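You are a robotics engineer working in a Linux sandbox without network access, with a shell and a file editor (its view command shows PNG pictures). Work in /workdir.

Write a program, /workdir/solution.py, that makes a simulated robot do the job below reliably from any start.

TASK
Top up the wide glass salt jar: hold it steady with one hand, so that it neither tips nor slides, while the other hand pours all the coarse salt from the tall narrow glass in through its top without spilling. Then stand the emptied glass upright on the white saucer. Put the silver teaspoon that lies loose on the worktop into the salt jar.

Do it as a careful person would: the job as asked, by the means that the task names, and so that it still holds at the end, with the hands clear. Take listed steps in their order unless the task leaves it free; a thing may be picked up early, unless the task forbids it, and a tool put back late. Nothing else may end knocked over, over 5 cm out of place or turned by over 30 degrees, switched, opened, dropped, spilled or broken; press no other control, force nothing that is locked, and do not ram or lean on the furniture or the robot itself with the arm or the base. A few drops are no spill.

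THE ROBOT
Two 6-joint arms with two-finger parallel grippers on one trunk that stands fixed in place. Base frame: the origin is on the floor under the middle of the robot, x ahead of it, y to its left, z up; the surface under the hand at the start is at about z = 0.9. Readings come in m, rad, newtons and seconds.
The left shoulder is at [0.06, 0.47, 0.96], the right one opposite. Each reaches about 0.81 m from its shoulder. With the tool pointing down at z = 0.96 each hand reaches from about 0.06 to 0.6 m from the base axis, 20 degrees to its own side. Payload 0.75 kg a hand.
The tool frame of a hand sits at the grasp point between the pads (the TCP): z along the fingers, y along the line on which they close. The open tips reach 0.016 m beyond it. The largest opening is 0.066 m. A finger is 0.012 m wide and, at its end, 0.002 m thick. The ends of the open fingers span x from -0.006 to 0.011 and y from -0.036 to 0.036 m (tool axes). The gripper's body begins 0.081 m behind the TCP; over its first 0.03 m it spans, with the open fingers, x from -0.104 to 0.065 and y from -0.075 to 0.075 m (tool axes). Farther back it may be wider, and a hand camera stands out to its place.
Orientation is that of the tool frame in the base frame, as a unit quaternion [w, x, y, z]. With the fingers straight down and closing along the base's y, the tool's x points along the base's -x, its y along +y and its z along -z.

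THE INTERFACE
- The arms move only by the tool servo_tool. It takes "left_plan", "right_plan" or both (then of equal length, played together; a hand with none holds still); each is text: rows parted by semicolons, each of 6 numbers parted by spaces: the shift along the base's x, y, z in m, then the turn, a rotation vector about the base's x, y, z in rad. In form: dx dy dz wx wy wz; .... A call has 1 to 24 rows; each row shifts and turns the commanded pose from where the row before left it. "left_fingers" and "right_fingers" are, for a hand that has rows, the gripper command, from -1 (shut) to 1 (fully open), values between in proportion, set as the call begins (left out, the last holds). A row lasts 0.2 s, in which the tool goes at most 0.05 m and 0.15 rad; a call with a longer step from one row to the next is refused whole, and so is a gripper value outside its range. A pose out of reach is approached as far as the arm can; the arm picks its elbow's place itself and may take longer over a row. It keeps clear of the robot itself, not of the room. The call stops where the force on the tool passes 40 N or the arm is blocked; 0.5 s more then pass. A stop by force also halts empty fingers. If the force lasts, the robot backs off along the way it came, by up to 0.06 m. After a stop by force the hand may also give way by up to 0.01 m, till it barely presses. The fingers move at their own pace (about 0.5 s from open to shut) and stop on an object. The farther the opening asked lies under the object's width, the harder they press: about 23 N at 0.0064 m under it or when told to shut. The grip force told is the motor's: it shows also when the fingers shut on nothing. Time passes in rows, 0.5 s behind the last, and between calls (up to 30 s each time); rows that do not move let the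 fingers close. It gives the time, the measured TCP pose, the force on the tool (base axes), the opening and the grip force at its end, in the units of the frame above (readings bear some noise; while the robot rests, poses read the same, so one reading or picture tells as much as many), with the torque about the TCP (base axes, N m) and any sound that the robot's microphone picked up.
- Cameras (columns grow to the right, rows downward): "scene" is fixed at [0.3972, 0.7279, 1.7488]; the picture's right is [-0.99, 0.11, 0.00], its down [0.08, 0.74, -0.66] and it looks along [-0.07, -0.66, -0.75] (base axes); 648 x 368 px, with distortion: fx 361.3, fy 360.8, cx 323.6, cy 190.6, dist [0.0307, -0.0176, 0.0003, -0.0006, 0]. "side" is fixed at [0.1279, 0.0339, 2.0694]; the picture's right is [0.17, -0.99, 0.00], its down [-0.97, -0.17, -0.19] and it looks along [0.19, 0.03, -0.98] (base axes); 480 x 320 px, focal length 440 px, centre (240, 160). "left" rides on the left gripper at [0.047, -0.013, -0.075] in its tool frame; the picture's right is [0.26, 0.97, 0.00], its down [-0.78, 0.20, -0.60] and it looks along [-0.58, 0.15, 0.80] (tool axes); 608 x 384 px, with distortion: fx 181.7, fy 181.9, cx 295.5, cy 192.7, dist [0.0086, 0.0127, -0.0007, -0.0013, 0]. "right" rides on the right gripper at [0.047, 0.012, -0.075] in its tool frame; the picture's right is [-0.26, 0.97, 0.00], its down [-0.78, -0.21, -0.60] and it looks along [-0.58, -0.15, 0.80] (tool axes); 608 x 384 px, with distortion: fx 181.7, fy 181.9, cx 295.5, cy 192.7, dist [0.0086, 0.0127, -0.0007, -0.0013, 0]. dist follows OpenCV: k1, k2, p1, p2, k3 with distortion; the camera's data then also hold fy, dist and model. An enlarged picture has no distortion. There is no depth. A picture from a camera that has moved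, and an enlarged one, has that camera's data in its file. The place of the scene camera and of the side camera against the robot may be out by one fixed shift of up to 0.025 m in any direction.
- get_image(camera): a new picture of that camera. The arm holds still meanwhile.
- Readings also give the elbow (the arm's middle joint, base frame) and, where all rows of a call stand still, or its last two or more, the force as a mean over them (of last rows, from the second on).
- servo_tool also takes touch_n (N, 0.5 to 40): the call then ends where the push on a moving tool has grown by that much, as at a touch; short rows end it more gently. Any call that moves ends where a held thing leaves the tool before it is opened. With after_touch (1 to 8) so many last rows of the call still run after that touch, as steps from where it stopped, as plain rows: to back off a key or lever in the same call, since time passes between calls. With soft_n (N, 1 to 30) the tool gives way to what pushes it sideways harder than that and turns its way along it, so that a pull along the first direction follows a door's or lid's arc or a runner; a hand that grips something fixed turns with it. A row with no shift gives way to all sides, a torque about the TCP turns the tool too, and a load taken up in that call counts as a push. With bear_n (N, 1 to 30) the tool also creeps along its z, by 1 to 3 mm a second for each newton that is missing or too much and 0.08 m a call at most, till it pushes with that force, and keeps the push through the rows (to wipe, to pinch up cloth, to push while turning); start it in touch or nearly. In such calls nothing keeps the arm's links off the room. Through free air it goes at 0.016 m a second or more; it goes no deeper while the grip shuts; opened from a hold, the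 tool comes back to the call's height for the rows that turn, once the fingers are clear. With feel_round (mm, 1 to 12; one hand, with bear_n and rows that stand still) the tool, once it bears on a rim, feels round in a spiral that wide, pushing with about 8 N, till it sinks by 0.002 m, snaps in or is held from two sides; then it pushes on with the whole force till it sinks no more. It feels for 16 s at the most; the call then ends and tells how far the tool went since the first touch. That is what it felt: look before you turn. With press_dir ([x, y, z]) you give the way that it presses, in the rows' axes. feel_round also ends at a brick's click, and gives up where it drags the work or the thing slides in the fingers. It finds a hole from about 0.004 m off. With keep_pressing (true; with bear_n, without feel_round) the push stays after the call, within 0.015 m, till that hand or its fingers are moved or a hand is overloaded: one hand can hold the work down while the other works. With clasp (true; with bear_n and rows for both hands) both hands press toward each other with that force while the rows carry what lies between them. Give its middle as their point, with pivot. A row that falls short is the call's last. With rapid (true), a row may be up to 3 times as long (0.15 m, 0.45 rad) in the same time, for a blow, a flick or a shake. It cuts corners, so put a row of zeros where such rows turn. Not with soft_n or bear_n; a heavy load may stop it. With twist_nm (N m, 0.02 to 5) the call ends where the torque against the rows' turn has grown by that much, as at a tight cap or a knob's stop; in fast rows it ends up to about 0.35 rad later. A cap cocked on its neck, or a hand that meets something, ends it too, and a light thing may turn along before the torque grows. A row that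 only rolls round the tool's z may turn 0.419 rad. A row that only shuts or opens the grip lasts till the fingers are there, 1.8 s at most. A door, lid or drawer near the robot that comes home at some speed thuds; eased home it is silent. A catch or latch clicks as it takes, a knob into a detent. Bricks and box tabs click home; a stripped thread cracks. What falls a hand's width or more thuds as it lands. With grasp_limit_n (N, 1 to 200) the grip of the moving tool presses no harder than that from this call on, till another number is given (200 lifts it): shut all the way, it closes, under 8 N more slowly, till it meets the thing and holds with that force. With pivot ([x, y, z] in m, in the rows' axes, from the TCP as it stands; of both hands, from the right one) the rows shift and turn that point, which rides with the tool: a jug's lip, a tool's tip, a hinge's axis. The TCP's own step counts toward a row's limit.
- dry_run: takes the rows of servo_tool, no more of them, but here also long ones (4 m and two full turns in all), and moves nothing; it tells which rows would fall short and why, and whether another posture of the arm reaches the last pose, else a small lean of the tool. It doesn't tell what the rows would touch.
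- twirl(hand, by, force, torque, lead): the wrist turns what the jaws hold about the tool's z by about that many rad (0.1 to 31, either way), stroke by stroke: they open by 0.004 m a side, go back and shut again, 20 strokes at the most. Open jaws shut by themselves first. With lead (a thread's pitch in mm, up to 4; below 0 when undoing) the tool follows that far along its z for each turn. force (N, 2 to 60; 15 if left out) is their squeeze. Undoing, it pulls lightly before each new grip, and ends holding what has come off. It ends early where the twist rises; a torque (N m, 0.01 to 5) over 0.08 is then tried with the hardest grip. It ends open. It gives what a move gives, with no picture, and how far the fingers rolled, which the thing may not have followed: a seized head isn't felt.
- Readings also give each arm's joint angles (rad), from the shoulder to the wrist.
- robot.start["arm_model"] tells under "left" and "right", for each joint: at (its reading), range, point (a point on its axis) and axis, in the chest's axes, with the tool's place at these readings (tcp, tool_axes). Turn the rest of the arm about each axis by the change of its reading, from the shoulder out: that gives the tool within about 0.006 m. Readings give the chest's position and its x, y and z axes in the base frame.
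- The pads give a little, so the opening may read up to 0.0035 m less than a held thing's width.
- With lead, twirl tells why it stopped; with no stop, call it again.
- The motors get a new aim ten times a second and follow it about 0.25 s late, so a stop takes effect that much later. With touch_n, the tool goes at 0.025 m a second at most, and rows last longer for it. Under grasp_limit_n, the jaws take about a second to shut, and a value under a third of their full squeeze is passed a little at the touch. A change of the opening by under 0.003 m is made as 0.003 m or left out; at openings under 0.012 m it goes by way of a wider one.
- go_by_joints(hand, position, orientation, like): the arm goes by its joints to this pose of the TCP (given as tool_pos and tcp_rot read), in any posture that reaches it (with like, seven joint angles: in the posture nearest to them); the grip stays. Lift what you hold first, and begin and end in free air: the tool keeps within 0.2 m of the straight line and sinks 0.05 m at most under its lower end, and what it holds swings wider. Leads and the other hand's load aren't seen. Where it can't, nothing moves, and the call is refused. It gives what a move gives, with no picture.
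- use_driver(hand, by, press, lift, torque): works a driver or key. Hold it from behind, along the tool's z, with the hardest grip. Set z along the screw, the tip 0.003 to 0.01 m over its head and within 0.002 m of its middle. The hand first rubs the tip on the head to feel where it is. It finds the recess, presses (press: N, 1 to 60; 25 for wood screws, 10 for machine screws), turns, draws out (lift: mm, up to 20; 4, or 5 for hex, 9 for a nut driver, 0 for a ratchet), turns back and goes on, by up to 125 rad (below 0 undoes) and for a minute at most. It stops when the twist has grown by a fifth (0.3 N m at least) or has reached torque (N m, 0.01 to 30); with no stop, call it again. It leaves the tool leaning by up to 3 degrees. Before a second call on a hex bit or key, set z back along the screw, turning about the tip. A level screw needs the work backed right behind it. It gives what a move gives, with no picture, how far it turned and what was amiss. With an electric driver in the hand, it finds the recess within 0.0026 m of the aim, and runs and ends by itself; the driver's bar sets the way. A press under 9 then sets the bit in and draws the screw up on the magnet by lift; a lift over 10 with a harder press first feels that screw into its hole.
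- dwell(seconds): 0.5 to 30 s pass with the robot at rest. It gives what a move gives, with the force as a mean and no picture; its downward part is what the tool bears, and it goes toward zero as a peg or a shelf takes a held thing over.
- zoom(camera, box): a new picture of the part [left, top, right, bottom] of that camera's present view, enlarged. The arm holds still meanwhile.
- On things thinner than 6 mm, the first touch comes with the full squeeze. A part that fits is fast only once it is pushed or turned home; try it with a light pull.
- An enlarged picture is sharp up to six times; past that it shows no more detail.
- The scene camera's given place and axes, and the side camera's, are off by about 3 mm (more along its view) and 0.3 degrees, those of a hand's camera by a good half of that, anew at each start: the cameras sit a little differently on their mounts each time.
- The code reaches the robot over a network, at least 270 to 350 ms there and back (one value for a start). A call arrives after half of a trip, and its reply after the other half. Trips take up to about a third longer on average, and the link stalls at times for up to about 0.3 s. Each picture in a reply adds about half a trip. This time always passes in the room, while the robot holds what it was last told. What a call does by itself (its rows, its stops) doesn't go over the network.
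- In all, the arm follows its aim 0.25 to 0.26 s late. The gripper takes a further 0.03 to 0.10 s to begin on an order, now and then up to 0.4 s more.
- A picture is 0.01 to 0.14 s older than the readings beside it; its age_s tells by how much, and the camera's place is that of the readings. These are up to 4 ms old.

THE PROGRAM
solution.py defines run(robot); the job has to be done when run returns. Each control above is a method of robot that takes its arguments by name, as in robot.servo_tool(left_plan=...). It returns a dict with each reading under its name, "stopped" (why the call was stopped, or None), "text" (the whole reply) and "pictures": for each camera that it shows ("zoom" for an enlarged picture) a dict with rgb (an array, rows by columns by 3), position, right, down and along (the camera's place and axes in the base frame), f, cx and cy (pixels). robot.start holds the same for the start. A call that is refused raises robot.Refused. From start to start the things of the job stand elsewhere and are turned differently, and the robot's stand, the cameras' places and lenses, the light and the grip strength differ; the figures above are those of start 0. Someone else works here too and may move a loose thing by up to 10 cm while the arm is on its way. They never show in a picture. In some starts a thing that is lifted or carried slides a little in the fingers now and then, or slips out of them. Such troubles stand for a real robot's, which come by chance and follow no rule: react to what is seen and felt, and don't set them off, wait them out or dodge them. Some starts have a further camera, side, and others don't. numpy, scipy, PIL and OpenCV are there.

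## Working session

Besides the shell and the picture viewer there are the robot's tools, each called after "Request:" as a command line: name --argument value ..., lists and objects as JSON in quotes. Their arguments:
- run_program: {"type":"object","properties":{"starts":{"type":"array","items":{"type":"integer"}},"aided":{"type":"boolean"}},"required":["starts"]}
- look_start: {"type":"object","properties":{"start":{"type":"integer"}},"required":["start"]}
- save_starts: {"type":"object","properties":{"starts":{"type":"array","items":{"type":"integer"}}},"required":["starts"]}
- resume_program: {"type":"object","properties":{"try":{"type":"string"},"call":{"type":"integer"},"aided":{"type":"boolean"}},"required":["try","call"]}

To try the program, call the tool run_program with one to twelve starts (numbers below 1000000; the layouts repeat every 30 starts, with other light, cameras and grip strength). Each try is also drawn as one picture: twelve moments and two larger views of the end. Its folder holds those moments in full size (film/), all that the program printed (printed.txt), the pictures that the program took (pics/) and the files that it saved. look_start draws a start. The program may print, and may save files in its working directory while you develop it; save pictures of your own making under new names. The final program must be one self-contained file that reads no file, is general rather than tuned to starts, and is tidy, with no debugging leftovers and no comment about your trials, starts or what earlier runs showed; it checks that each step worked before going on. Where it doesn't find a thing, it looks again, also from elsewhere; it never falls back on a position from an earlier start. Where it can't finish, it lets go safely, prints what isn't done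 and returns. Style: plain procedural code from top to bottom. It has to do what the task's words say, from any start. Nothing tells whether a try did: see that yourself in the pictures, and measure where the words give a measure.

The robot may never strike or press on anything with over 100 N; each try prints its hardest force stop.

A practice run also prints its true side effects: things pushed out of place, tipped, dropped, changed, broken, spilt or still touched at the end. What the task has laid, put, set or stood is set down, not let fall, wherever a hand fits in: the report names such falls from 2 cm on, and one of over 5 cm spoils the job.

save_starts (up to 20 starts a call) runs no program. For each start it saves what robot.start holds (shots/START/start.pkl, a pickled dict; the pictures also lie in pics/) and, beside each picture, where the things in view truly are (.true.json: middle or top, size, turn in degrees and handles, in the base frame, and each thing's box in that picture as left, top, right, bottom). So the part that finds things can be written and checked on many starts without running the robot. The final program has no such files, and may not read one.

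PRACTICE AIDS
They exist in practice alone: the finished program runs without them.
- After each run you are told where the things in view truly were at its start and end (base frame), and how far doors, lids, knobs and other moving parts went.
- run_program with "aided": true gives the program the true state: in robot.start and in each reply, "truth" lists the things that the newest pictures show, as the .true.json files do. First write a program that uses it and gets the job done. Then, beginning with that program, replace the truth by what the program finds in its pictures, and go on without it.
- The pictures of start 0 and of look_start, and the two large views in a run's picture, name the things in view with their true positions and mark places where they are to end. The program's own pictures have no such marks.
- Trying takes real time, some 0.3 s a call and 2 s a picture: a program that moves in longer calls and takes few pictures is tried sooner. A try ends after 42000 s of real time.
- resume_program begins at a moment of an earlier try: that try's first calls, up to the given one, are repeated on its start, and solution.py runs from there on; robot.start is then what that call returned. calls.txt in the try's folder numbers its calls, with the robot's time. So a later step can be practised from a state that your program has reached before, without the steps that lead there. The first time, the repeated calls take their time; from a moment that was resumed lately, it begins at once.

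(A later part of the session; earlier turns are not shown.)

View /workdir/v/m2.png

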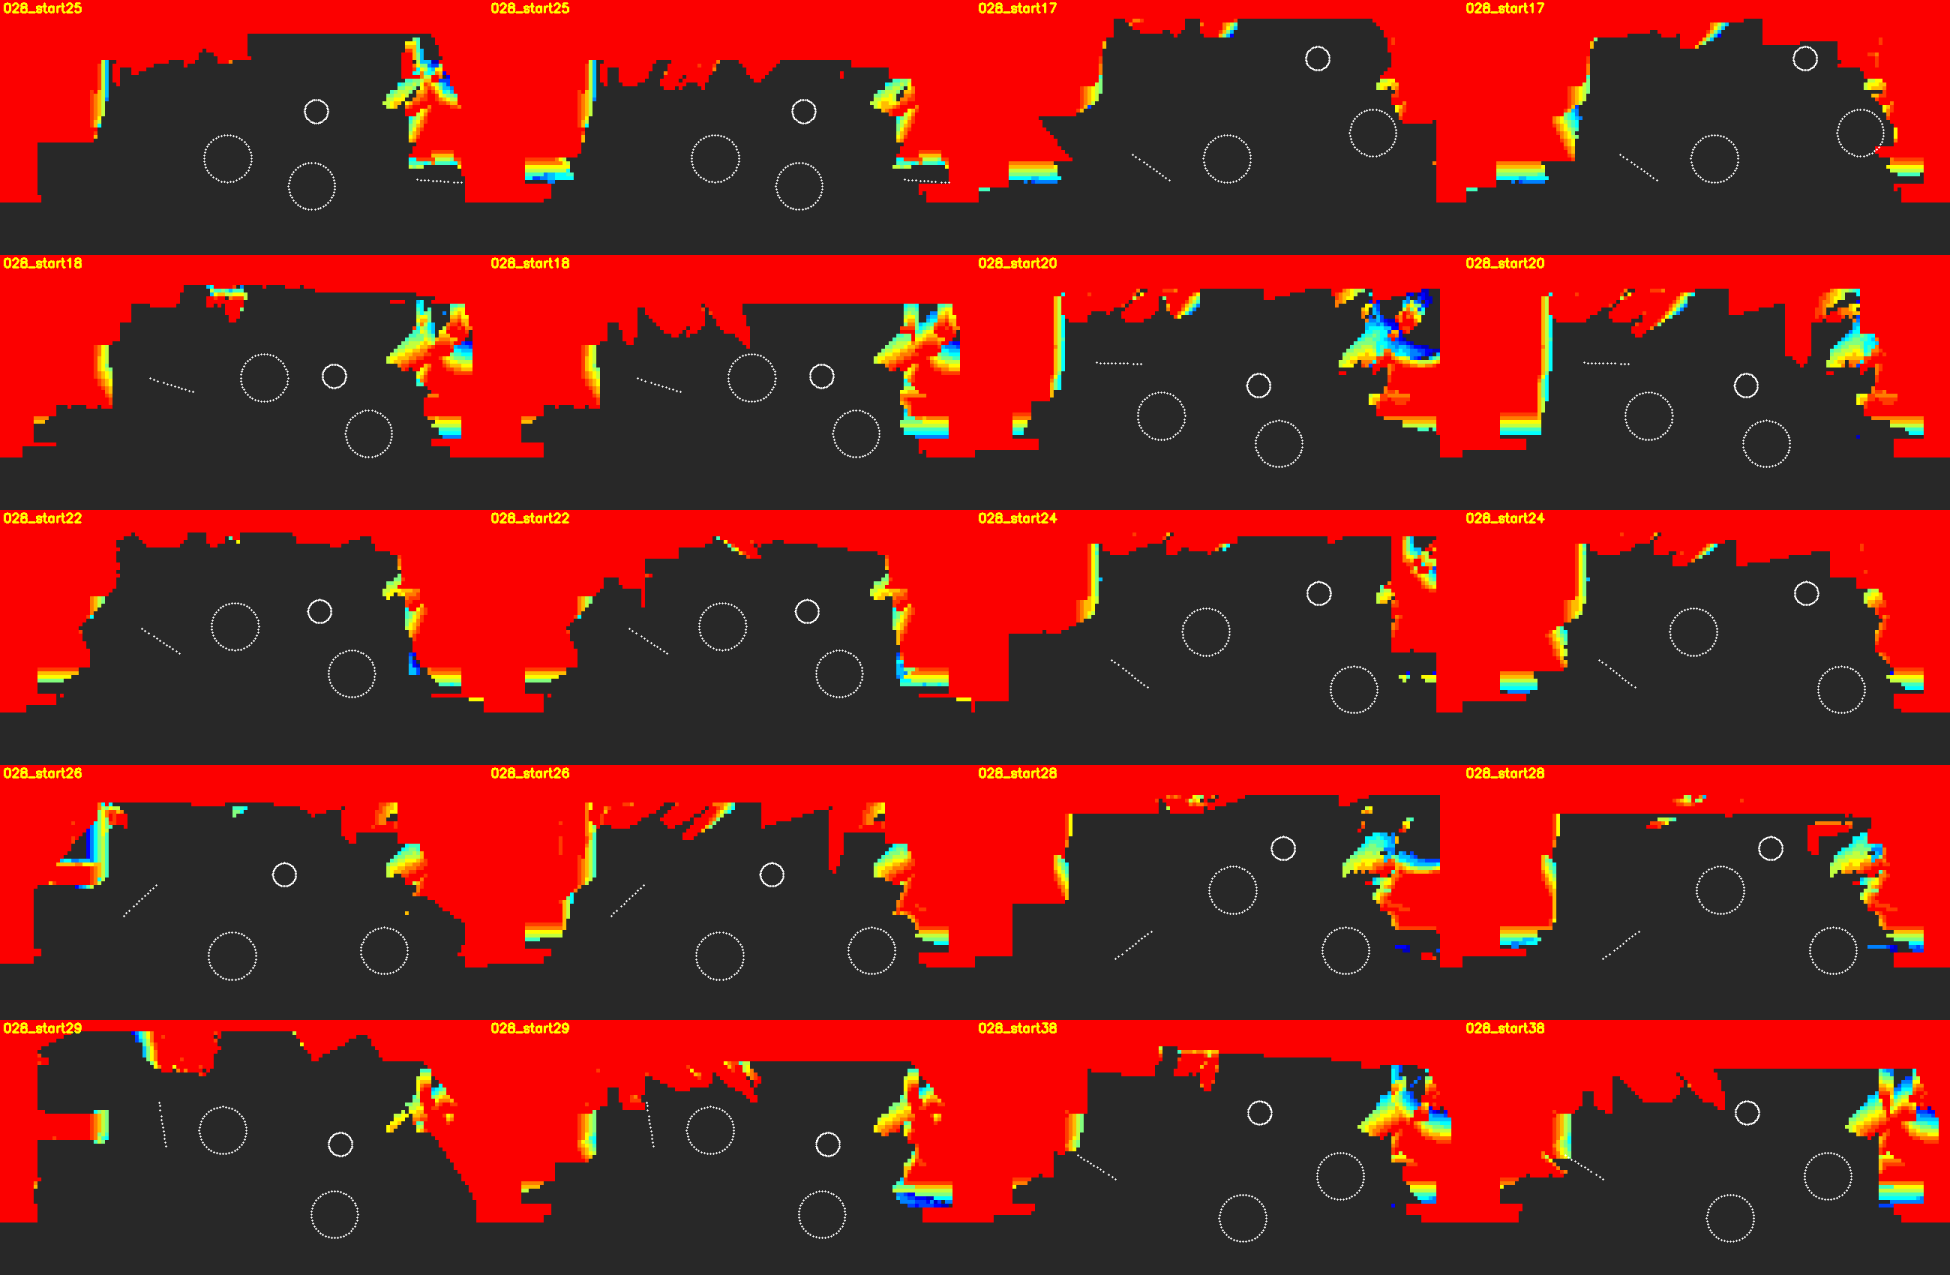

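View /workdir/v/m1.png

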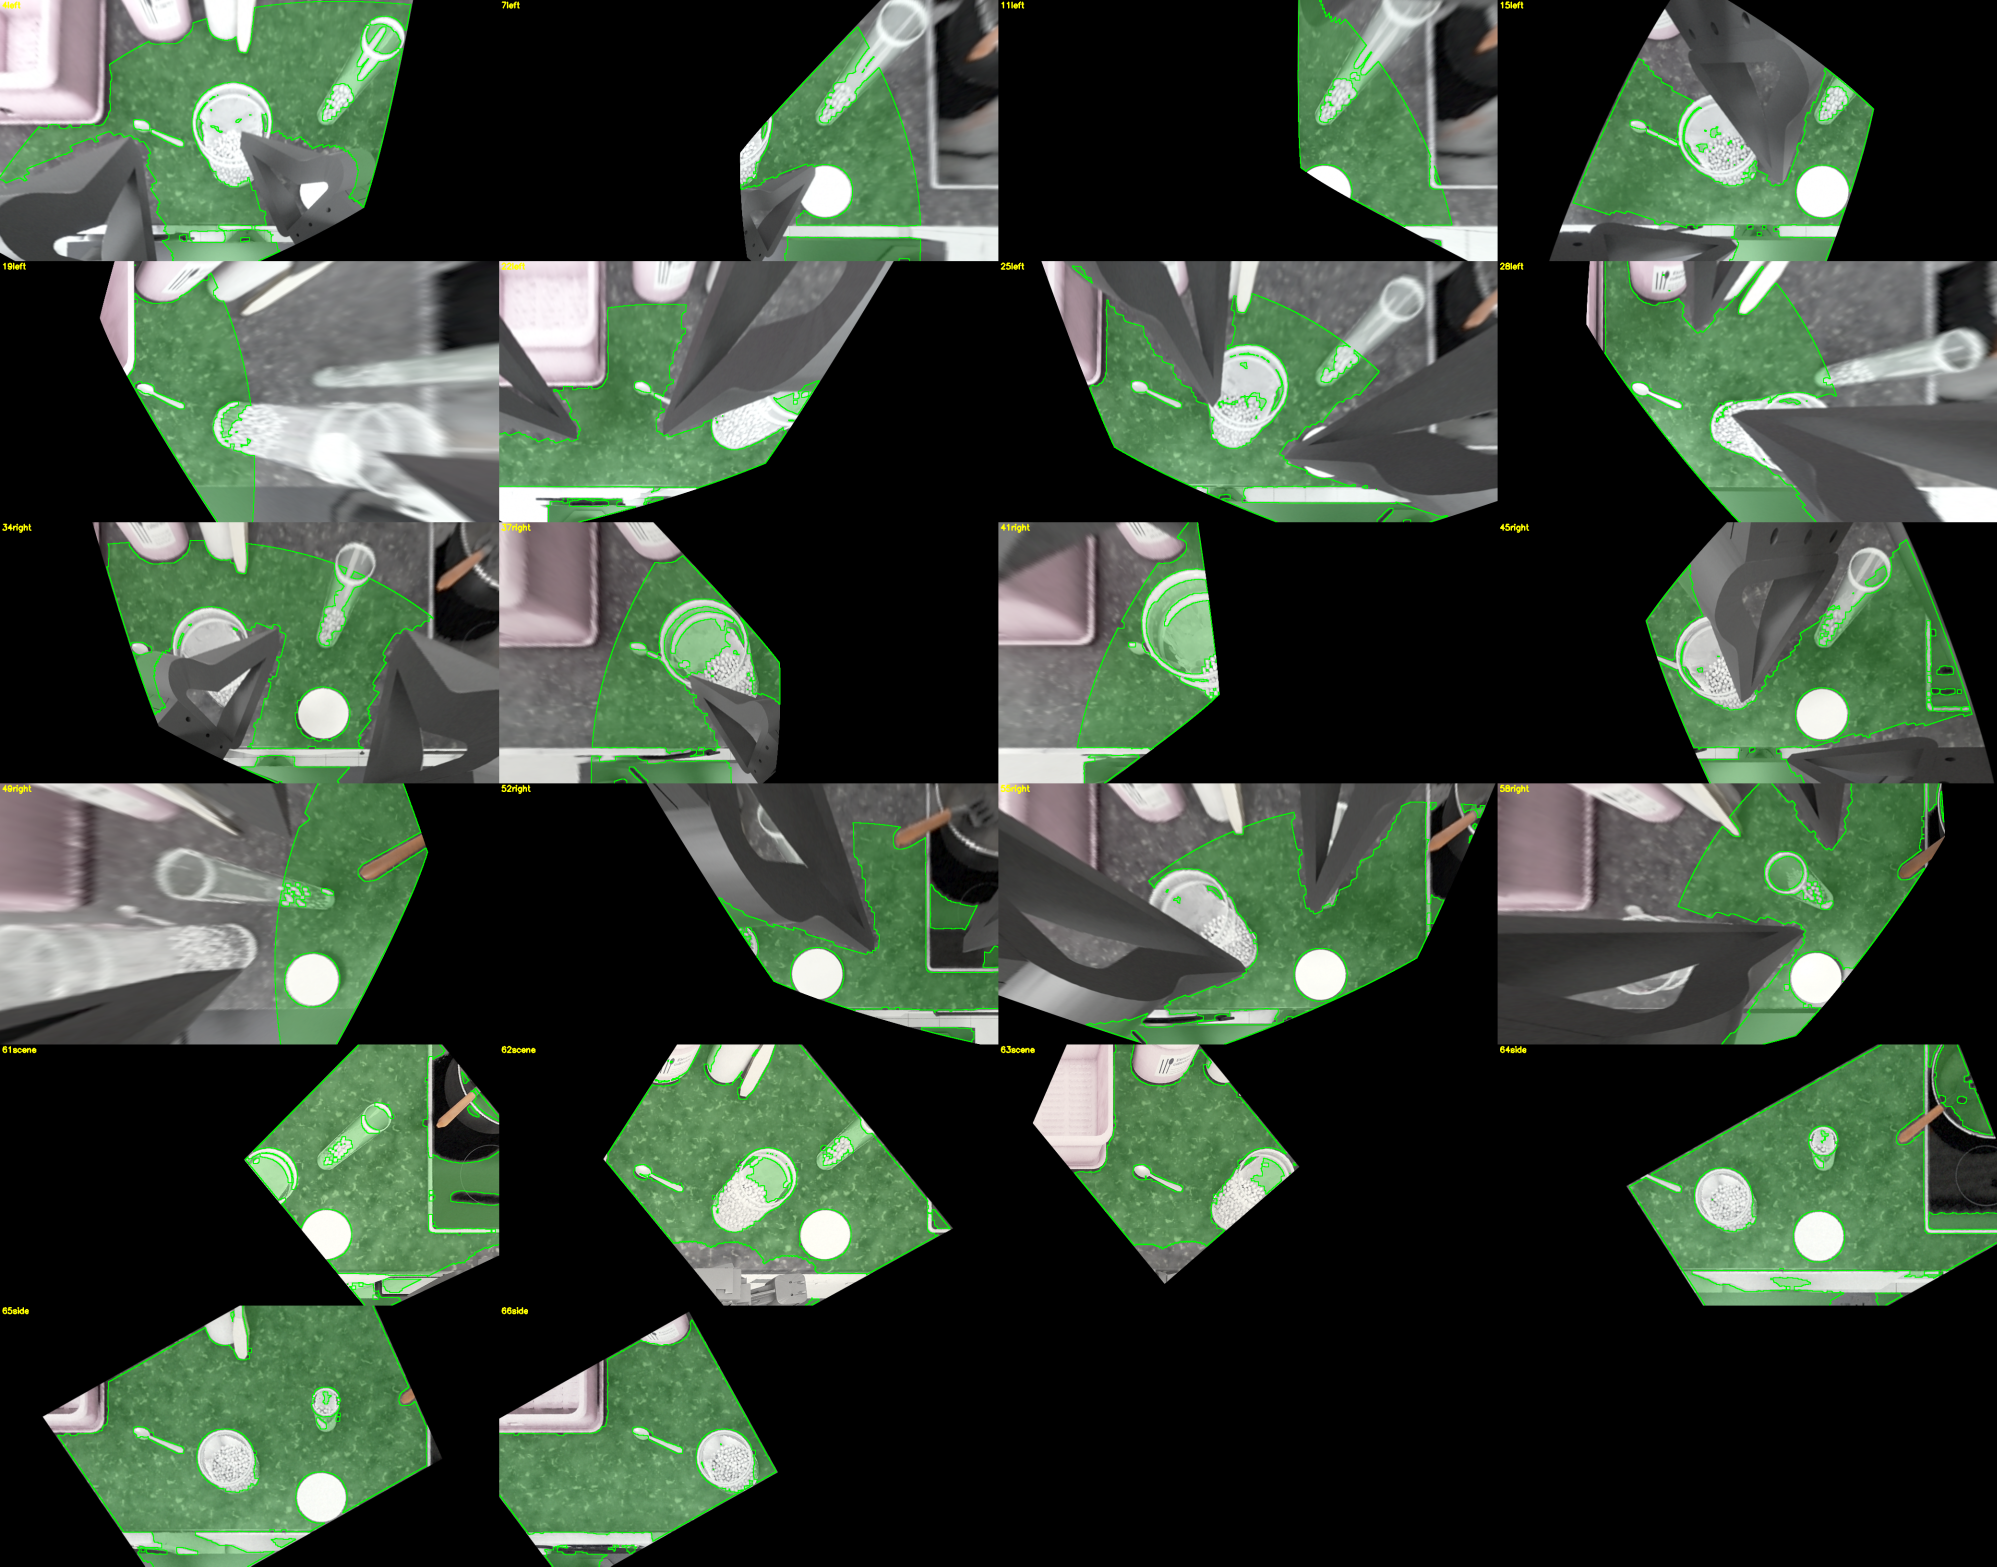

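```bash
cd /workdir; ls; ls dev parts runs; wc -l parts/*; cat parts/70_see.py
```

```text
build.sh
dev
dump.py
montage.py
parts
pics
runs
shots
solution.py
start0
v
dev:
ao.py
cl.py
clutter_1.npy
clutter_19.npy
clutter_1_old.npy
clutter_2.npy
clutter_5.npy
cm.py
cm2.py
cm3.py
cm4.py
d1.py
d2.py
design.py
e1.py
e2.py
e3.py
e4.py
e5.py
ed.py
est.py
exp2.py
exp3.py
exp_common.py
f2.py
f3.py
f4.py
f5.py
fake.py
fl.py
fr.npy
fr.py
g1.py
g2.py
g3.py
g4.py
gp.py
gv.py
gw.py
hs.py
j1.py
jr.py
jt.py
jv.py
kin.py
layouts.py
lead.py
lr.py
marks.py
mk2.py
mktest.py
mo.py
mont.py
montage.py
off.py
ov.py
p1.py
p2.py
p3.py
parts_v1
parts_v2
reg.py
sg.py
sg2.py
show.py
sk.py
slips.py
so.py
sp1.py
t1.py
t2.py
t3.py
t4.py
t5.py
t6.py
t7.py
t8.py
t9.py
t_grip.py
t_hold.py
t_neg.py
t_sink.py
t_slip.py
trace.py
wrap.py
x1.py

parts:
10_head.py
20_kin.py
30_cam.py
40_cal.py
50_room.py
55_move.py
60_plan.py
65_spoon.py
70_see.py
75_survey.py
80_job.py
85_spoonjob.py

runs:
003_start0
004_start0
004_start13
005_start6
006_start1
007_start1
007_start3
008_start1
008_start19
008_start2
008_start5
009_start1
009_start19
009_start2
009_start27
009_start5
010_start19
011_start19
012_start19
013_start1
014_start1
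015_start0
015_start19
015_start2
015_start21
015_start4
015_start8
016_start19
017_start19
018_start19
019_start19
020_start10
020_start11
020_start12
020_start14
020_start15
020_start16
020_start7
020_start9
021_start12
022_start12
023_start0
023_start12
023_start19
023_start23
023_start5
023_start9
025_start19
026_start19
027_start0
028_start17
028_start18
028_start20
028_start22
028_start24
028_start25
028_start26
028_start28
028_start29
028_start30
028_start38
   18 parts/10_head.py
   80 parts/20_kin.py
   75 parts/30_cam.py
  120 parts/40_cal.py
  149 parts/50_room.py
  206 parts/55_move.py
  211 parts/60_plan.py
   78 parts/65_spoon.py
  166 parts/70_see.py
  137 parts/75_survey.py
  274 parts/80_job.py
  167 parts/85_spoonjob.py
 1681 total


# ---------------------------------------------------------------- finding things by their outlines

# Round things: radius and height of the lower and of the upper edge.
PROFILES = {"jar": (0.0605, 0.002, JAR_RADIUS, 0.118), "glass": (GLASS_FOOT, 0, 0.0305, GLASS_HEIGHT),
            "saucer": (SAUCER_RADIUS, 0.012, SAUCER_RADIUS, SAUCER_HEIGHT)}
# One side of the spoon, from the handle's end to the bowl's tip: the edge's place, and its slope outward.
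SPOON_EDGE = np.array([[-0.0675, 0, 0.003, 180], [-0.064, 0.005, 0.003, 120], [-0.055, 0.0068, 0.003, 90],
                       [-0.04, 0.006, 0.004, 90], [-0.025, 0.005, 0.004, 90], [-0.01, 0.0042, 0.004, 90],
                       [0.005, 0.0035, 0.005, 90], [0.017, 0.0032, 0.006, 90], [0.029, 0.009, 0.008, 135],
                       [0.036, 0.013, 0.008, 110], [0.045, 0.014, 0.008, 88], [0.054, 0.0122, 0.008, 70],
                       [0.062, 0.008, 0.008, 50], [0.0675, 0, 0.008, 0]]) * [1, 1, 1, DEG]


def outline(name, eye, grow):
    """Points in order round a thing's outline, grown by `grow`, as seen from `eye`; all in the thing's frame."""
    if name == "spoon":
        side = SPOON_EDGE[:, :3] + grow * heading_vector(SPOON_EDGE[:, 3])
        side[:, 1] = np.maximum(side[:, 1], 0)
        return np.vstack([side, side[-2:0:-1] * [1, -1, 1]])
    foot, low, rim, high = PROFILES[name]
    edge = np.arccos(np.minimum(rim / np.hypot(eye[..., :1], eye[..., 1:2]), 1))
    arc, wide, up = np.linspace(-1, 1, 11), np.linspace(-1, 1, 17), np.linspace(0, 1, 10)[1:-1]
    bottom = np.where(eye[..., 2:] > low, edge * arc, np.pi - (np.pi - edge) * arc)
    top = np.where(eye[..., 2:] > high, np.pi + (np.pi - edge) * wide, -edge * wide)
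    azimuth = np.concatenate([bottom, edge + 0 * up, top, -edge + 0 * up], -1) + np.arctan2(eye[..., 1:2], eye[..., :1])
    share = np.r_[0 * arc, up, np.ones(17), up[::-1]][:, None]
    return ((foot + grow + share * (rim - foot)) * heading_vector(azimuth)
            + (low + share * (high - low) + (2 * share - 1) * grow / 2) * UP)


def eye_of(camera, poses):
    """The camera's place in the frame of each pose."""
    return np.einsum("...i,...ij->...j", camera[0] - poses[0], poses[1])


def visible_part(world, shot, name):
    """Mask of the pixels of a shot that show neither an arm nor the jar or the glass, unless that is the thing named."""
    if "open" not in shot:
        shot["open"] = open_view(world, shot)
    mask, camera = shot["open"].copy(), camera_pose(world, shot)
    for other in {"jar", "glass"} & set(world["things"]) - {name}:
        pose = world["things"][other]
        pixels = to_pixels(shot, camera, carry_points(pose, outline(other, eye_of(camera, pose), 0.002)))
        if pixels.min() > -1e3:
            cv2.fillConvexPoly(mask, np.rint(pixels).astype(np.int32), 0)
    return mask


def outline_fit(world, shots, name, poses, reach):
    """For each pose, how clearly the shots show the thing lighter than its surroundings: up to 1."""
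    total, seen = 0, 0.25
    for shot in shots:
        camera, visible = camera_pose(world, shot), visible_part(world, shot, name)
        blur = 0.45 * reach * shot["focal"][0] / max(np.linalg.norm(poses[0].mean(0) - camera[0]), 0.08)
        light = cv2.GaussianBlur(shot["light"] + 8 * (name == "glass") * shot["green"], (0, 0), max(blur, 0.4))
        inner, outer = (carry_points(poses, outline(name, eye_of(camera, poses), grow)).astype(np.float32)
                        for grow in (-reach, reach))
        rays = outer - camera[0].astype(np.float32)
        behind = camera[0][:2] + rays[..., :2] * (TOP - camera[0][2]) / np.minimum(rays[..., 2:], -1e-3)
        rays /= np.linalg.norm(rays, axis=-1, keepdims=True)
        weight = np.linalg.norm(np.roll(rays, 1, -2) - np.roll(rays, -1, -2), axis=-1)
        weight *= np.where((np.abs(behind - [0.48, 0]) < [0.26, 0.5]).all(-1), 1, 0.3) / weight.sum(-1, keepdims=True)
        inner, outer = to_pixels(shot, camera, inner), to_pixels(shot, camera, outer)
        weight *= sample(visible, inner) * sample(visible, outer)
        total = total + (weight * np.tanh((sample(light, inner) - sample(light, outer)) / 0.5)).sum(-1)
        seen = seen + weight.sum(-1)
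    return total / seen


def glass_fit(world, shot, poses, reach):
    """For each pose, how clearly a close shot shows the glass's green outline and its rim: up to 1."""
    camera, reach = camera_pose(world, shot), max(reach, 0.0022)
    eye = eye_of(camera, poses)
    image = cv2.GaussianBlur(np.dstack([shot["light"] / 0.08, shot["green"] / 0.012]), (0, 0),
                             2 * reach * shot["focal"][0])

    def beside(loop, side):
        """Lightness and greenness outside (1), on (0) or inside (-1) a closed line."""
        normal = np.cross(np.roll(loop, 1, -2) - np.roll(loop, -1, -2), loop - eye[..., None, :])
        points = loop + side * reach * normal / (np.linalg.norm(normal, axis=-1, keepdims=True) + 1e-9)
        return sample(image, to_pixels(shot, camera, carry_points(poses, points).astype(np.float32)))

    inside, outside = (beside(outline("glass", eye, -0.0015), side)[..., 1] for side in (-1, 1))
    weight = np.repeat([1, 0.3, 1], [19, 17, 8]) * (inside != 0) * (outside != 0)
    wall = (weight * np.tanh(inside - outside)).sum(-1) / (0.8 * weight.sum(-1) + 6.5)
    rim = 0.0295 * heading_vector(np.arange(32) * 2 * np.pi / 32) + 0.1235 * UP
    ridge = np.maximum(np.tanh(beside(rim, 0) - np.maximum(beside(rim, -1), beside(rim, 1))), -0.2)
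    return 0.55 * wall + ridge.mean(-2) @ [0.2, 0.25]


def rim_fit(world, shot, poses, reach):
    """For each pose, how clearly a close shot shows the jar's rim as a light ring: up to 1."""
    camera, visible = camera_pose(world, shot), visible_part(world, shot, "jar")
    light = cv2.GaussianBlur(shot["light"], (0, 0), 4 * reach * shot["focal"][0])
    circle, middle = heading_vector(np.arange(72) * 5 * DEG), JAR_RADIUS - JAR_WALL / 2
    inside, on, outside = (to_pixels(shot, camera, carry_points(poses, radius * circle + 0.118 * UP))
                           for radius in middle + np.array([-1, 0, 1]) * (JAR_WALL / 2 + max(reach, 0.0015)))
    weight = sample(visible, inside) * sample(visible, outside)
    inside, on, outside = (sample(light, pixels) for pixels in (inside, on, outside))
    ridge = 0.6 * np.tanh((on - outside) / 0.3) + 0.4 * np.tanh((on - inside) / 0.15)
    return (weight * ridge).sum(-1) / (weight.sum(-1) + 15)


def standing(settings, height=TOP):
    """Poses of things that stand or lie at (x, y, heading)."""
    return settings * [1, 1, 0] + height * UP, about(2, settings[..., 2])


def fallen(settings):
    """Poses of the glass on its side, with its middle at (x, y) and its mouth toward the heading."""
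    middle, axes = standing(settings, TOP + 0.028)
    axes = axes @ about(1, 88 * DEG)
    return middle - GLASS_HEIGHT / 2 * axes[..., 2], axes


def has_fallen(world, name):
    return name in world["things"] and world["things"][name][1][2, 2] < 0.5


def heading_of(axes):
    return np.arctan2(axes[1, 0], axes[0, 0])


def refine(score, setting, steps):
    """Climb to the best setting within about three `steps`; return it with its score."""
    grid = combinations(*[step * np.arange(-2, 3) if step else [0] for step in steps])
    for scale in (1, 0.5, 0.25, 0.1):
        settings = setting + scale * grid
        setting = settings[score(settings, max(scale * steps[0], 0.001)).argmax()]
    return setting, score(setting[None], 0.003)[0]


def best_of(score, settings, steps, reach):
    """Refine the best few settings that lie apart; return the winner with its score."""
    scores, found = score(settings, reach), []
    for _ in range(4):
        best = settings[scores.argmax()]
        found.append(refine(score, best, steps))
        scores[(np.abs(settings - best) <= 6 * np.array(steps)).all(1)] = -1
    return max(found, key=lambda result: result[1])


def search(world, shots, name, low, high, posed=standing):
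    """The best fitting pose of a thing in a rectangle of the worktop, and its fit."""
    def fit(settings, reach):
        return outline_fit(world, shots, name, posed(settings), reach)

    def lone_fit(settings, reach):
        """A light strip that runs on beyond either end is no spoon."""
        along = 0.11 * heading_vector(settings[:, 2])
        beyond = np.maximum(fit(settings + along, reach), fit(settings - along, reach))
        return fit(settings, reach) - np.maximum(beyond, 0)

    lying = name == "spoon" or posed is fallen
    headings = np.arange(30 if lying else 1) * 12 * DEG
    settings = combinations(*(np.arange(a, b, 0.01) for a, b in zip(low, high)), headings)
    for other in set(TUBES) & set(world["things"]) - {name}:
        if {name, other} != {"glass", "saucer"} and not has_fallen(world, other):
            apart = np.linalg.norm(settings[:, :2] - world["things"][other][0][:2], axis=1)
            settings = settings[apart > TUBES[other][1] + TUBES.get(name, (0, 0))[1] - 0.015]
    rough = np.concatenate([fit(part, 0.008) for part in np.array_split(settings, len(settings) // 8000 + 1)])
    setting, score = best_of(lone_fit if name == "spoon" else fit, settings[rough.argsort()[-1500:]],
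                             [0.004, 0.004, 0.08 * lying], 0.008)
    return posed(setting), score
```

```bash
cd /workdir; cat parts/75_survey.py; cat parts/50_room.py
```

```text
# ---------------------------------------------------------------- looking round

# Where the left hand looks at the worktop from (position; heading, pitch, roll); the right one mirrors it.
VIEWPOINTS = (((0.26, 0.08, 1.14), (25, 20, -160)), ((0.28, -0.03, 1.12), (-40, 20, 135)),
              ((0.29, -0.07, 1.13), (-95, 20, -30)), ((0.27, 0.02, 1.11), (-115, 65, -165)),
              ((0.47, 0.42, 1.12), (-95, 45, -10)))
LOOKOUTS = (((0.25, 0.36, 1.13), (0, 85, 0)), ((0.28, 0.1, 1.13), (-40, 85, 0)), ((0.45, 0.26, 1.13), (-70, 80, 0)))
WATCHING = ((0.42, 0.2, 1.12), (-95, 70, 0))
PARKED = ((0.07, 0.21, 1.07), (-88, 65, 0))
FOUND, SEEN = 0.48, 0.3                     # least fit of an outline: in a search, and in one close look


def go_to_viewpoint(robot, world, hand, viewpoint):
    mirror = 1 if hand == "left" else -1
    axes = tool_axes(*(np.array(viewpoint[1]) * [mirror, 1, mirror] * DEG))
    return travel(robot, world, hand, (np.array(viewpoint[0]) * [1, mirror, 1], axes))


def snap(robot, world, camera):
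    return make_shot(world, camera, robot.get_image(camera=camera)["pictures"][camera])


def zoom_on(robot, world, camera, points):
    """An enlarged shot by a fixed camera that takes in these points; None if they are out of its view."""
    whole = world["overview"][camera]
    pixels = to_pixels(whole, camera_pose(world, whole), np.asarray(points))
    size = whole["light"].shape[::-1]
    low, high = np.clip(pixels.min(0), 0, size), np.clip(pixels.max(0), 0, size)
    if (high - low).min() >= 12:
        box = [int(value) for value in np.r_[low, high]]
        return make_shot(world, camera, robot.zoom(camera=camera, box=box)["pictures"]["zoom"])


def picture_worktop(robot, world):
    """Shots of the worktop in strips, by each fixed camera."""
    strips = [combinations([0.24, 0.72], [y - 0.18, y + 0.18], [TOP]) for y in (-0.34, 0.02, 0.38)]
    return {camera: [shot for shot in (zoom_on(robot, world, camera, strip) for strip in strips) if shot]
            for camera in world["overview"]}


def tour(robot, world, viewpoints):
    """Shots by one hand after the other; both end parked."""
    shots = []
    for hand in HANDS:
        shots += [snap(robot, world, hand) for viewpoint in viewpoints if go_to_viewpoint(robot, world, hand, viewpoint)]
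        go_to_viewpoint(robot, world, hand, PARKED)
    return shots


def locate(world, shots, name, low, high):
    """Search a rectangle of the worktop for a thing, and note its pose if it shows.  A handled glass may lie."""
    ways = (standing, fallen) if name == "glass" and "right" in world["grip"] else (standing,)
    pose, fit = max((search(world, shots, name, low, high, posed) for posed in ways), key=lambda found: found[1])
    if fit > FOUND:
        world["things"][name] = pose


def find_things(world, shots):
    """Search the whole worktop for the loose things; those that don't show are dropped from the list."""
    names = [name for name in ("saucer", "jar", "glass", "spoon") if name in world["loose"]]
    for name in names:
        world["things"].pop(name, None)
    for name in names:
        locate(world, shots, name, (0.22, -0.52), (0.72, 0.54))


def survey(robot, world):
    """Picture the worktop with every camera, calibrate arms and cameras by that, and find the things."""
    shots = tour(robot, world, VIEWPOINTS + LOOKOUTS)
    world["survey"], world["tied"] = picture_worktop(robot, world), []
    calibrate(world, shots + (world["survey"]["scene"] if len(world["survey"]) > 1 else []), (44, 10, 4))
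    if any(sum(bool(shot["ties"]) for shot in shots if shot["camera"] == hand) < 3 for hand in HANDS):
        return False
    shots += sum(world["survey"].values(), [])
    find_things(world, shots)
    if not world["loose"] <= set(world["things"]):
        return False
    map_clutter(world, shots)
    return True


def has_moved(before, after):
    return np.linalg.norm((after[0] - before[0])[:2]) > 0.012 or np.trace(after[1].T @ before[1]) < 2.96


def shows(world, shots, name):
    """Whether shots show a thing in the place where it is taken to be."""
    place, axes = world["things"][name]
    return outline_fit(world, shots, name, (place[None], axes[None]), 0.004)[0] > FOUND


def look_round(robot, world, hands=()):
    """Look whether the loose things are still in their places, and follow those that were moved."""
    corners = np.vstack([thing + combinations([-0.16, 0.16], [-0.16, 0.16], [0, 0.12])
                         for thing, _ in world["things"].values()])
    shots = [snap(robot, world, hand) for hand in hands]
    shots += [shot for shot in (zoom_on(robot, world, camera, corners) for camera in world["overview"]) if shot]
    for name in sorted(world["loose"] & set(world["things"])):
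        if not shows(world, shots, name):
            place, axes = world["things"][name]
            locate(world, shots, name, place[:2] - 0.13, place[:2] + 0.13)
            if name != "spoon" and axes[2, 2] > 0.5 and not has_fallen(world, name):
                world["things"][name] = world["things"][name][0], axes
    return shots


def still_there(robot, world, name):
    """Look round with all cameras; True if they show this thing where it was."""
    before = world["things"][name]
    return shows(world, look_round(robot, world, HANDS), name) and not has_moved(before, world["things"][name])


def close_look(world, shot, name):
    """Set a thing's pose by a hand's camera alone, which is free of the arm's errors.

    False if it isn't there, or if it is the fallen glass and lies the other way round.
    """
    (place, axes), lies = world["things"][name], has_fallen(world, name)
    to_middle = GLASS_HEIGHT / 2 * axes[:, 2] * lies

    def poses(settings):
        turn = about(2, settings[..., 2])
        return place + settings * [1, 1, 0] + to_middle - turn @ to_middle, turn @ axes

    def fit(settings, reach):
        if name == "spoon":
            return outline_fit(world, [shot], name, poses(settings), reach)
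        return (glass_fit if name == "glass" else rim_fit)(world, shot, poses(settings), reach)

    nearby, turns = np.arange(-6, 7) * 0.002, np.array([-5, 0, 5, 175, 180, 185] if lies else [0]) * DEG
    setting, score = best_of(fit, combinations(nearby, nearby, turns),
                             [0.001, 0.001, 0.03 * (lies or name == "spoon")], 0.004)
    if score > SEEN:
        world["things"][name] = poses(setting)
    return score > SEEN and abs(setting[2]) < np.pi / 2


# ---------------------------------------------------------------- room for the arms

JAR_RADIUS, JAR_HEIGHT, JAR_WALL = 0.063, 0.119, 0.005
GLASS_RADIUS, GLASS_FOOT, GLASS_HEIGHT = 0.031, 0.026, 0.125
SAUCER_RADIUS, SAUCER_HEIGHT, SAUCER_WELL = 0.062, 0.014, 0.0065
SPOON_LENGTH = 0.135
OPEN = 0.066
CLUTTER_HEIGHT = 0.15                       # assumed at most for whatever else stands on the worktop
HEADROOM = 0.5                              # under the wall cupboards
STRETCHED = 0.8                             # with a straighter elbow the joints' friction reads as a large force
VOXEL = 0.01
SPACE = np.stack(np.meshgrid(np.arange(0.14, 0.82, VOXEL), np.arange(-0.62, 0.68, VOXEL),
                             TOP + np.arange(0.01, 0.3, VOXEL), indexing="ij"), -1)

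# The round things as tubes: inner radius, outer radius, height.
TUBES = {"jar": (JAR_RADIUS - JAR_WALL, JAR_RADIUS, JAR_HEIGHT), "glass": (0, GLASS_RADIUS, GLASS_HEIGHT),
         "saucer": (0, SAUCER_RADIUS, SAUCER_HEIGHT)}

# Bodies as balls (x, y, z, radius) in the tool's frame; a finger's y counts from its pad.
FINGER = np.array([[0.002, 0.003, 0.011, 0.005], [-0.005, 0.005, 0, 0.006], [0.007, 0.005, 0, 0.006],
                   [-0.010, 0.008, -0.015, 0.008], [0.009, 0.008, -0.015, 0.008],
                   [-0.014, 0.011, -0.030, 0.011], [0.009, 0.011, -0.030, 0.011],
                   [-0.019, 0.014, -0.048, 0.014], [0.011, 0.014, -0.048, 0.014], [-0.005, 0.012, -0.068, 0.02]])
PALM = np.array([[-0.005, y, -0.088, 0.022] for y in np.linspace(-0.06, 0.06, 5)]
                + [[0.048, 0, -0.084, 0.021], [0.025, 0, -0.1, 0.02], [-0.01, 0, -0.116, 0.035],
                   [-0.055, 0, -0.12, 0.025], [-0.086, 0, -0.114, 0.032],
                   [0, 0, -0.155, 0.035], [0, 0, -0.2, 0.04]])
NO_LOAD = np.zeros((0, 4))


def carry_points(pose, points):
    """Points given in the frame of each pose, in the frame that the poses are given in."""
    return pose[0][..., None, :] + points @ np.swapaxes(pose[1], -1, -2)


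def arm_balls(arm, joints, opening, load=NO_LOAD):
    """Centres and radii of the balls that make up an arm: first the fingers, then its load."""
    elbow, wrist, tcp, axes = forward(arm, joints)
    finger = FINGER + [0, opening / 2, 0, 0]
    rigid = np.vstack([finger, finger * [1, -1, 1, 1], load, PALM])
    links = [start[..., None, :] + np.linspace(0, 0.8, 5)[:, None] * (end - start)[..., None, :]
             for start, end in ((elbow, wrist), (elbow, arm["shoulder"]))]
    return (np.concatenate([carry_points((tcp, axes), rigid[:, :3])] + links, -2).astype(np.float32),
            np.r_[rigid[:, 3], [0.045] * 10].astype(np.float32))


def open_view(world, shot):
    """Mask of the pixels of a shot that no arm hides."""
    rows, columns = shot["light"].shape
    grid = np.stack(np.meshgrid(np.arange(0, columns, 4), np.arange(0, rows, 4)), -1).astype(np.float32) + 1.5
    rays = pixel_rays(shot, grid)
    place, axes = camera_pose(world, shot)
    hidden = np.zeros(grid.shape[:2], bool)
    for hand in HANDS:
        joints = shot["joints"][hand] + world["calibration"][OFFSETS[hand]]
        centres, radii = arm_balls(world["arm"][hand], joints, shot["opening"][hand])
        if hand == shot["camera"]:
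            centres, radii = centres[:2 * len(FINGER)], radii[:2 * len(FINGER)] + 0.001
        else:
            radii = radii + 0.012
        local = (centres - place) @ axes
        hidden |= (rays @ local.T > np.sqrt(np.maximum((local**2).sum(1) - radii**2, 0))).any(-1)
    mask = cv2.resize((~hidden).astype(np.float32), (columns, rows), interpolation=cv2.INTER_LINEAR)
    return np.pad(mask[2:-2, 2:-2], 2)


def clutter_distances(occupied):
    occupied = occupied & (SPACE[..., 2] < TOP + CLUTTER_HEIGHT) & (SPACE[..., 0] > 0.28)
    return (ndimage.distance_transform_edt(~occupied) * VOXEL).astype(np.float32)


def map_clutter(world, shots):
    """Whatever else stands about: the space through which no shot sees bare worktop or a thing of the job."""
    occupied = np.ones(SPACE.shape[:3], bool)
    for shot in shots:
        eye = camera_pose(world, shot)[0]
        known = (np.isfinite(plan_view(world, shot)[1]) | (PLAN[..., 0] < 0.3)).astype(np.uint8)
        for name, pose in world["things"].items():
            discs = SPOON if name == "spoon" else combinations([0], [0], np.linspace(0, TUBES[name][2], 8), TUBES[name][1:2])
            for middle, radius in zip(carry_points(pose, discs[:, :3]), discs[:, 3]):
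                spread = (eye[2] - TOP) / (eye[2] - middle[2])
                centre = (eye + spread * (middle - eye) - PLAN[0, 0])[1::-1] / CELL
                cv2.circle(known, np.rint(centre).astype(int), int((spread * radius + 0.012) / CELL), 1, -1)
        known = cv2.morphologyEx(known, cv2.MORPH_CLOSE, np.ones((11, 11), np.uint8))
        landing = eye + (SPACE - eye) * (eye[2] - TOP) / np.maximum(eye[2] - SPACE[..., 2:], 1e-3)
        occupied &= sample(known, ((landing - PLAN[0, 0])[..., 1::-1] / CELL).astype(np.float32)) == 0
    world["clutter"] = clutter_distances(occupied)


def ball_gaps(centres, others, other_radii):
    """Distance from each centre to the nearest of some other balls."""
    gaps = np.full(centres.shape[:-1], np.inf, np.float32)
    for radius in np.unique(other_radii):
        nearest = cKDTree(others[..., other_radii == radius, :].reshape(-1, 3))
        gaps = np.minimum(gaps, nearest.query(centres, distance_upper_bound=0.15)[0] - radius)
    return gaps


def clearance(world, hand, joints, opening, load=NO_LOAD, touching=(), other=None):
    """Least gap between an arm and the room.  Fingers and load may come near what is named in `touching`.

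    The other arm counts where it is now, unless `other` gives its balls.
    """
    centres, radii = arm_balls(world["arm"][hand], joints, opening, load)
    height = centres[..., 2] - TOP
    voxels = np.clip(np.rint((centres - SPACE[0, 0, 0]) / VOXEL), 0, np.array(SPACE.shape[:3]) - 1).astype(int)
    gaps = {"worktop": height,
            "cupboards": np.maximum(HEADROOM - height, 0.5 - centres[..., 0]),
            "clutter": world["clutter"][voxels[..., 0], voxels[..., 1], voxels[..., 2]]}
    for name, (inner, outer, top) in TUBES.items():
        if name in world["things"]:
            foot, axes = world["things"][name]
            local = (centres - foot) @ axes
            apart, along = np.hypot(local[..., 0], local[..., 1]), local[..., 2]
            gaps[name] = np.hypot(apart - np.clip(apart, inner, outer), along - np.clip(along, 0, top))
    if other is None:
        twin = HANDS[1 - HANDS.index(hand)]
        other = arm_balls(world["arm"][twin], true_joints(world, twin), world["opening"][twin], world["load"][twin])
    gaps["arm"] = ball_gaps(centres, *other) - 0.008
    for name in touching:
        if name in gaps:
            gaps[name][..., :2 * len(FINGER) + len(load)] = 1
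    return (np.min(list(gaps.values()), 0) - radii).min(-1)


def over_edge(places):
    """Cost of holding a thing at these places, if they are near or beyond the worktop's front edge."""
    return np.clip((0.34 - places[..., 0]) / 0.04, 0, 1.5)


def strain(world, hand, joints):
    """Cost of postures: below 1 while well away from joint limits, full stretch and a straight wrist."""
    arm = world["arm"][hand]
    spare = np.minimum(joints - arm["range"][:, 0], arm["range"][:, 1] - joints).min(-1)
    flexed = joints[..., 2] - arm["bend"]
    return (np.exp((0.18 - spare) / 0.04) + np.exp((0.38 - flexed) / 0.07) + 4 * np.maximum(STRETCHED - flexed, 0)
            + np.exp((0.3 - joints[..., 4]) / 0.06))


def effort(world, hand, joints, opening, margin=0.008, **details):
    """Cost of postures from strain and from gaps narrower than `margin`; large where out of reach."""
    cost = np.full(joints.shape[:-1], 1e4)
    fair = strain(world, hand, joints) < 1e3
    if fair.any():
        tight = (margin - clearance(world, hand, joints[fair], opening, **details)) / (0.5 * margin)
        cost[fair] = strain(world, hand, joints[fair]) + np.where(tight < 3, np.exp(np.minimum(tight, 3)), 7 * tight)
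    return cost
```

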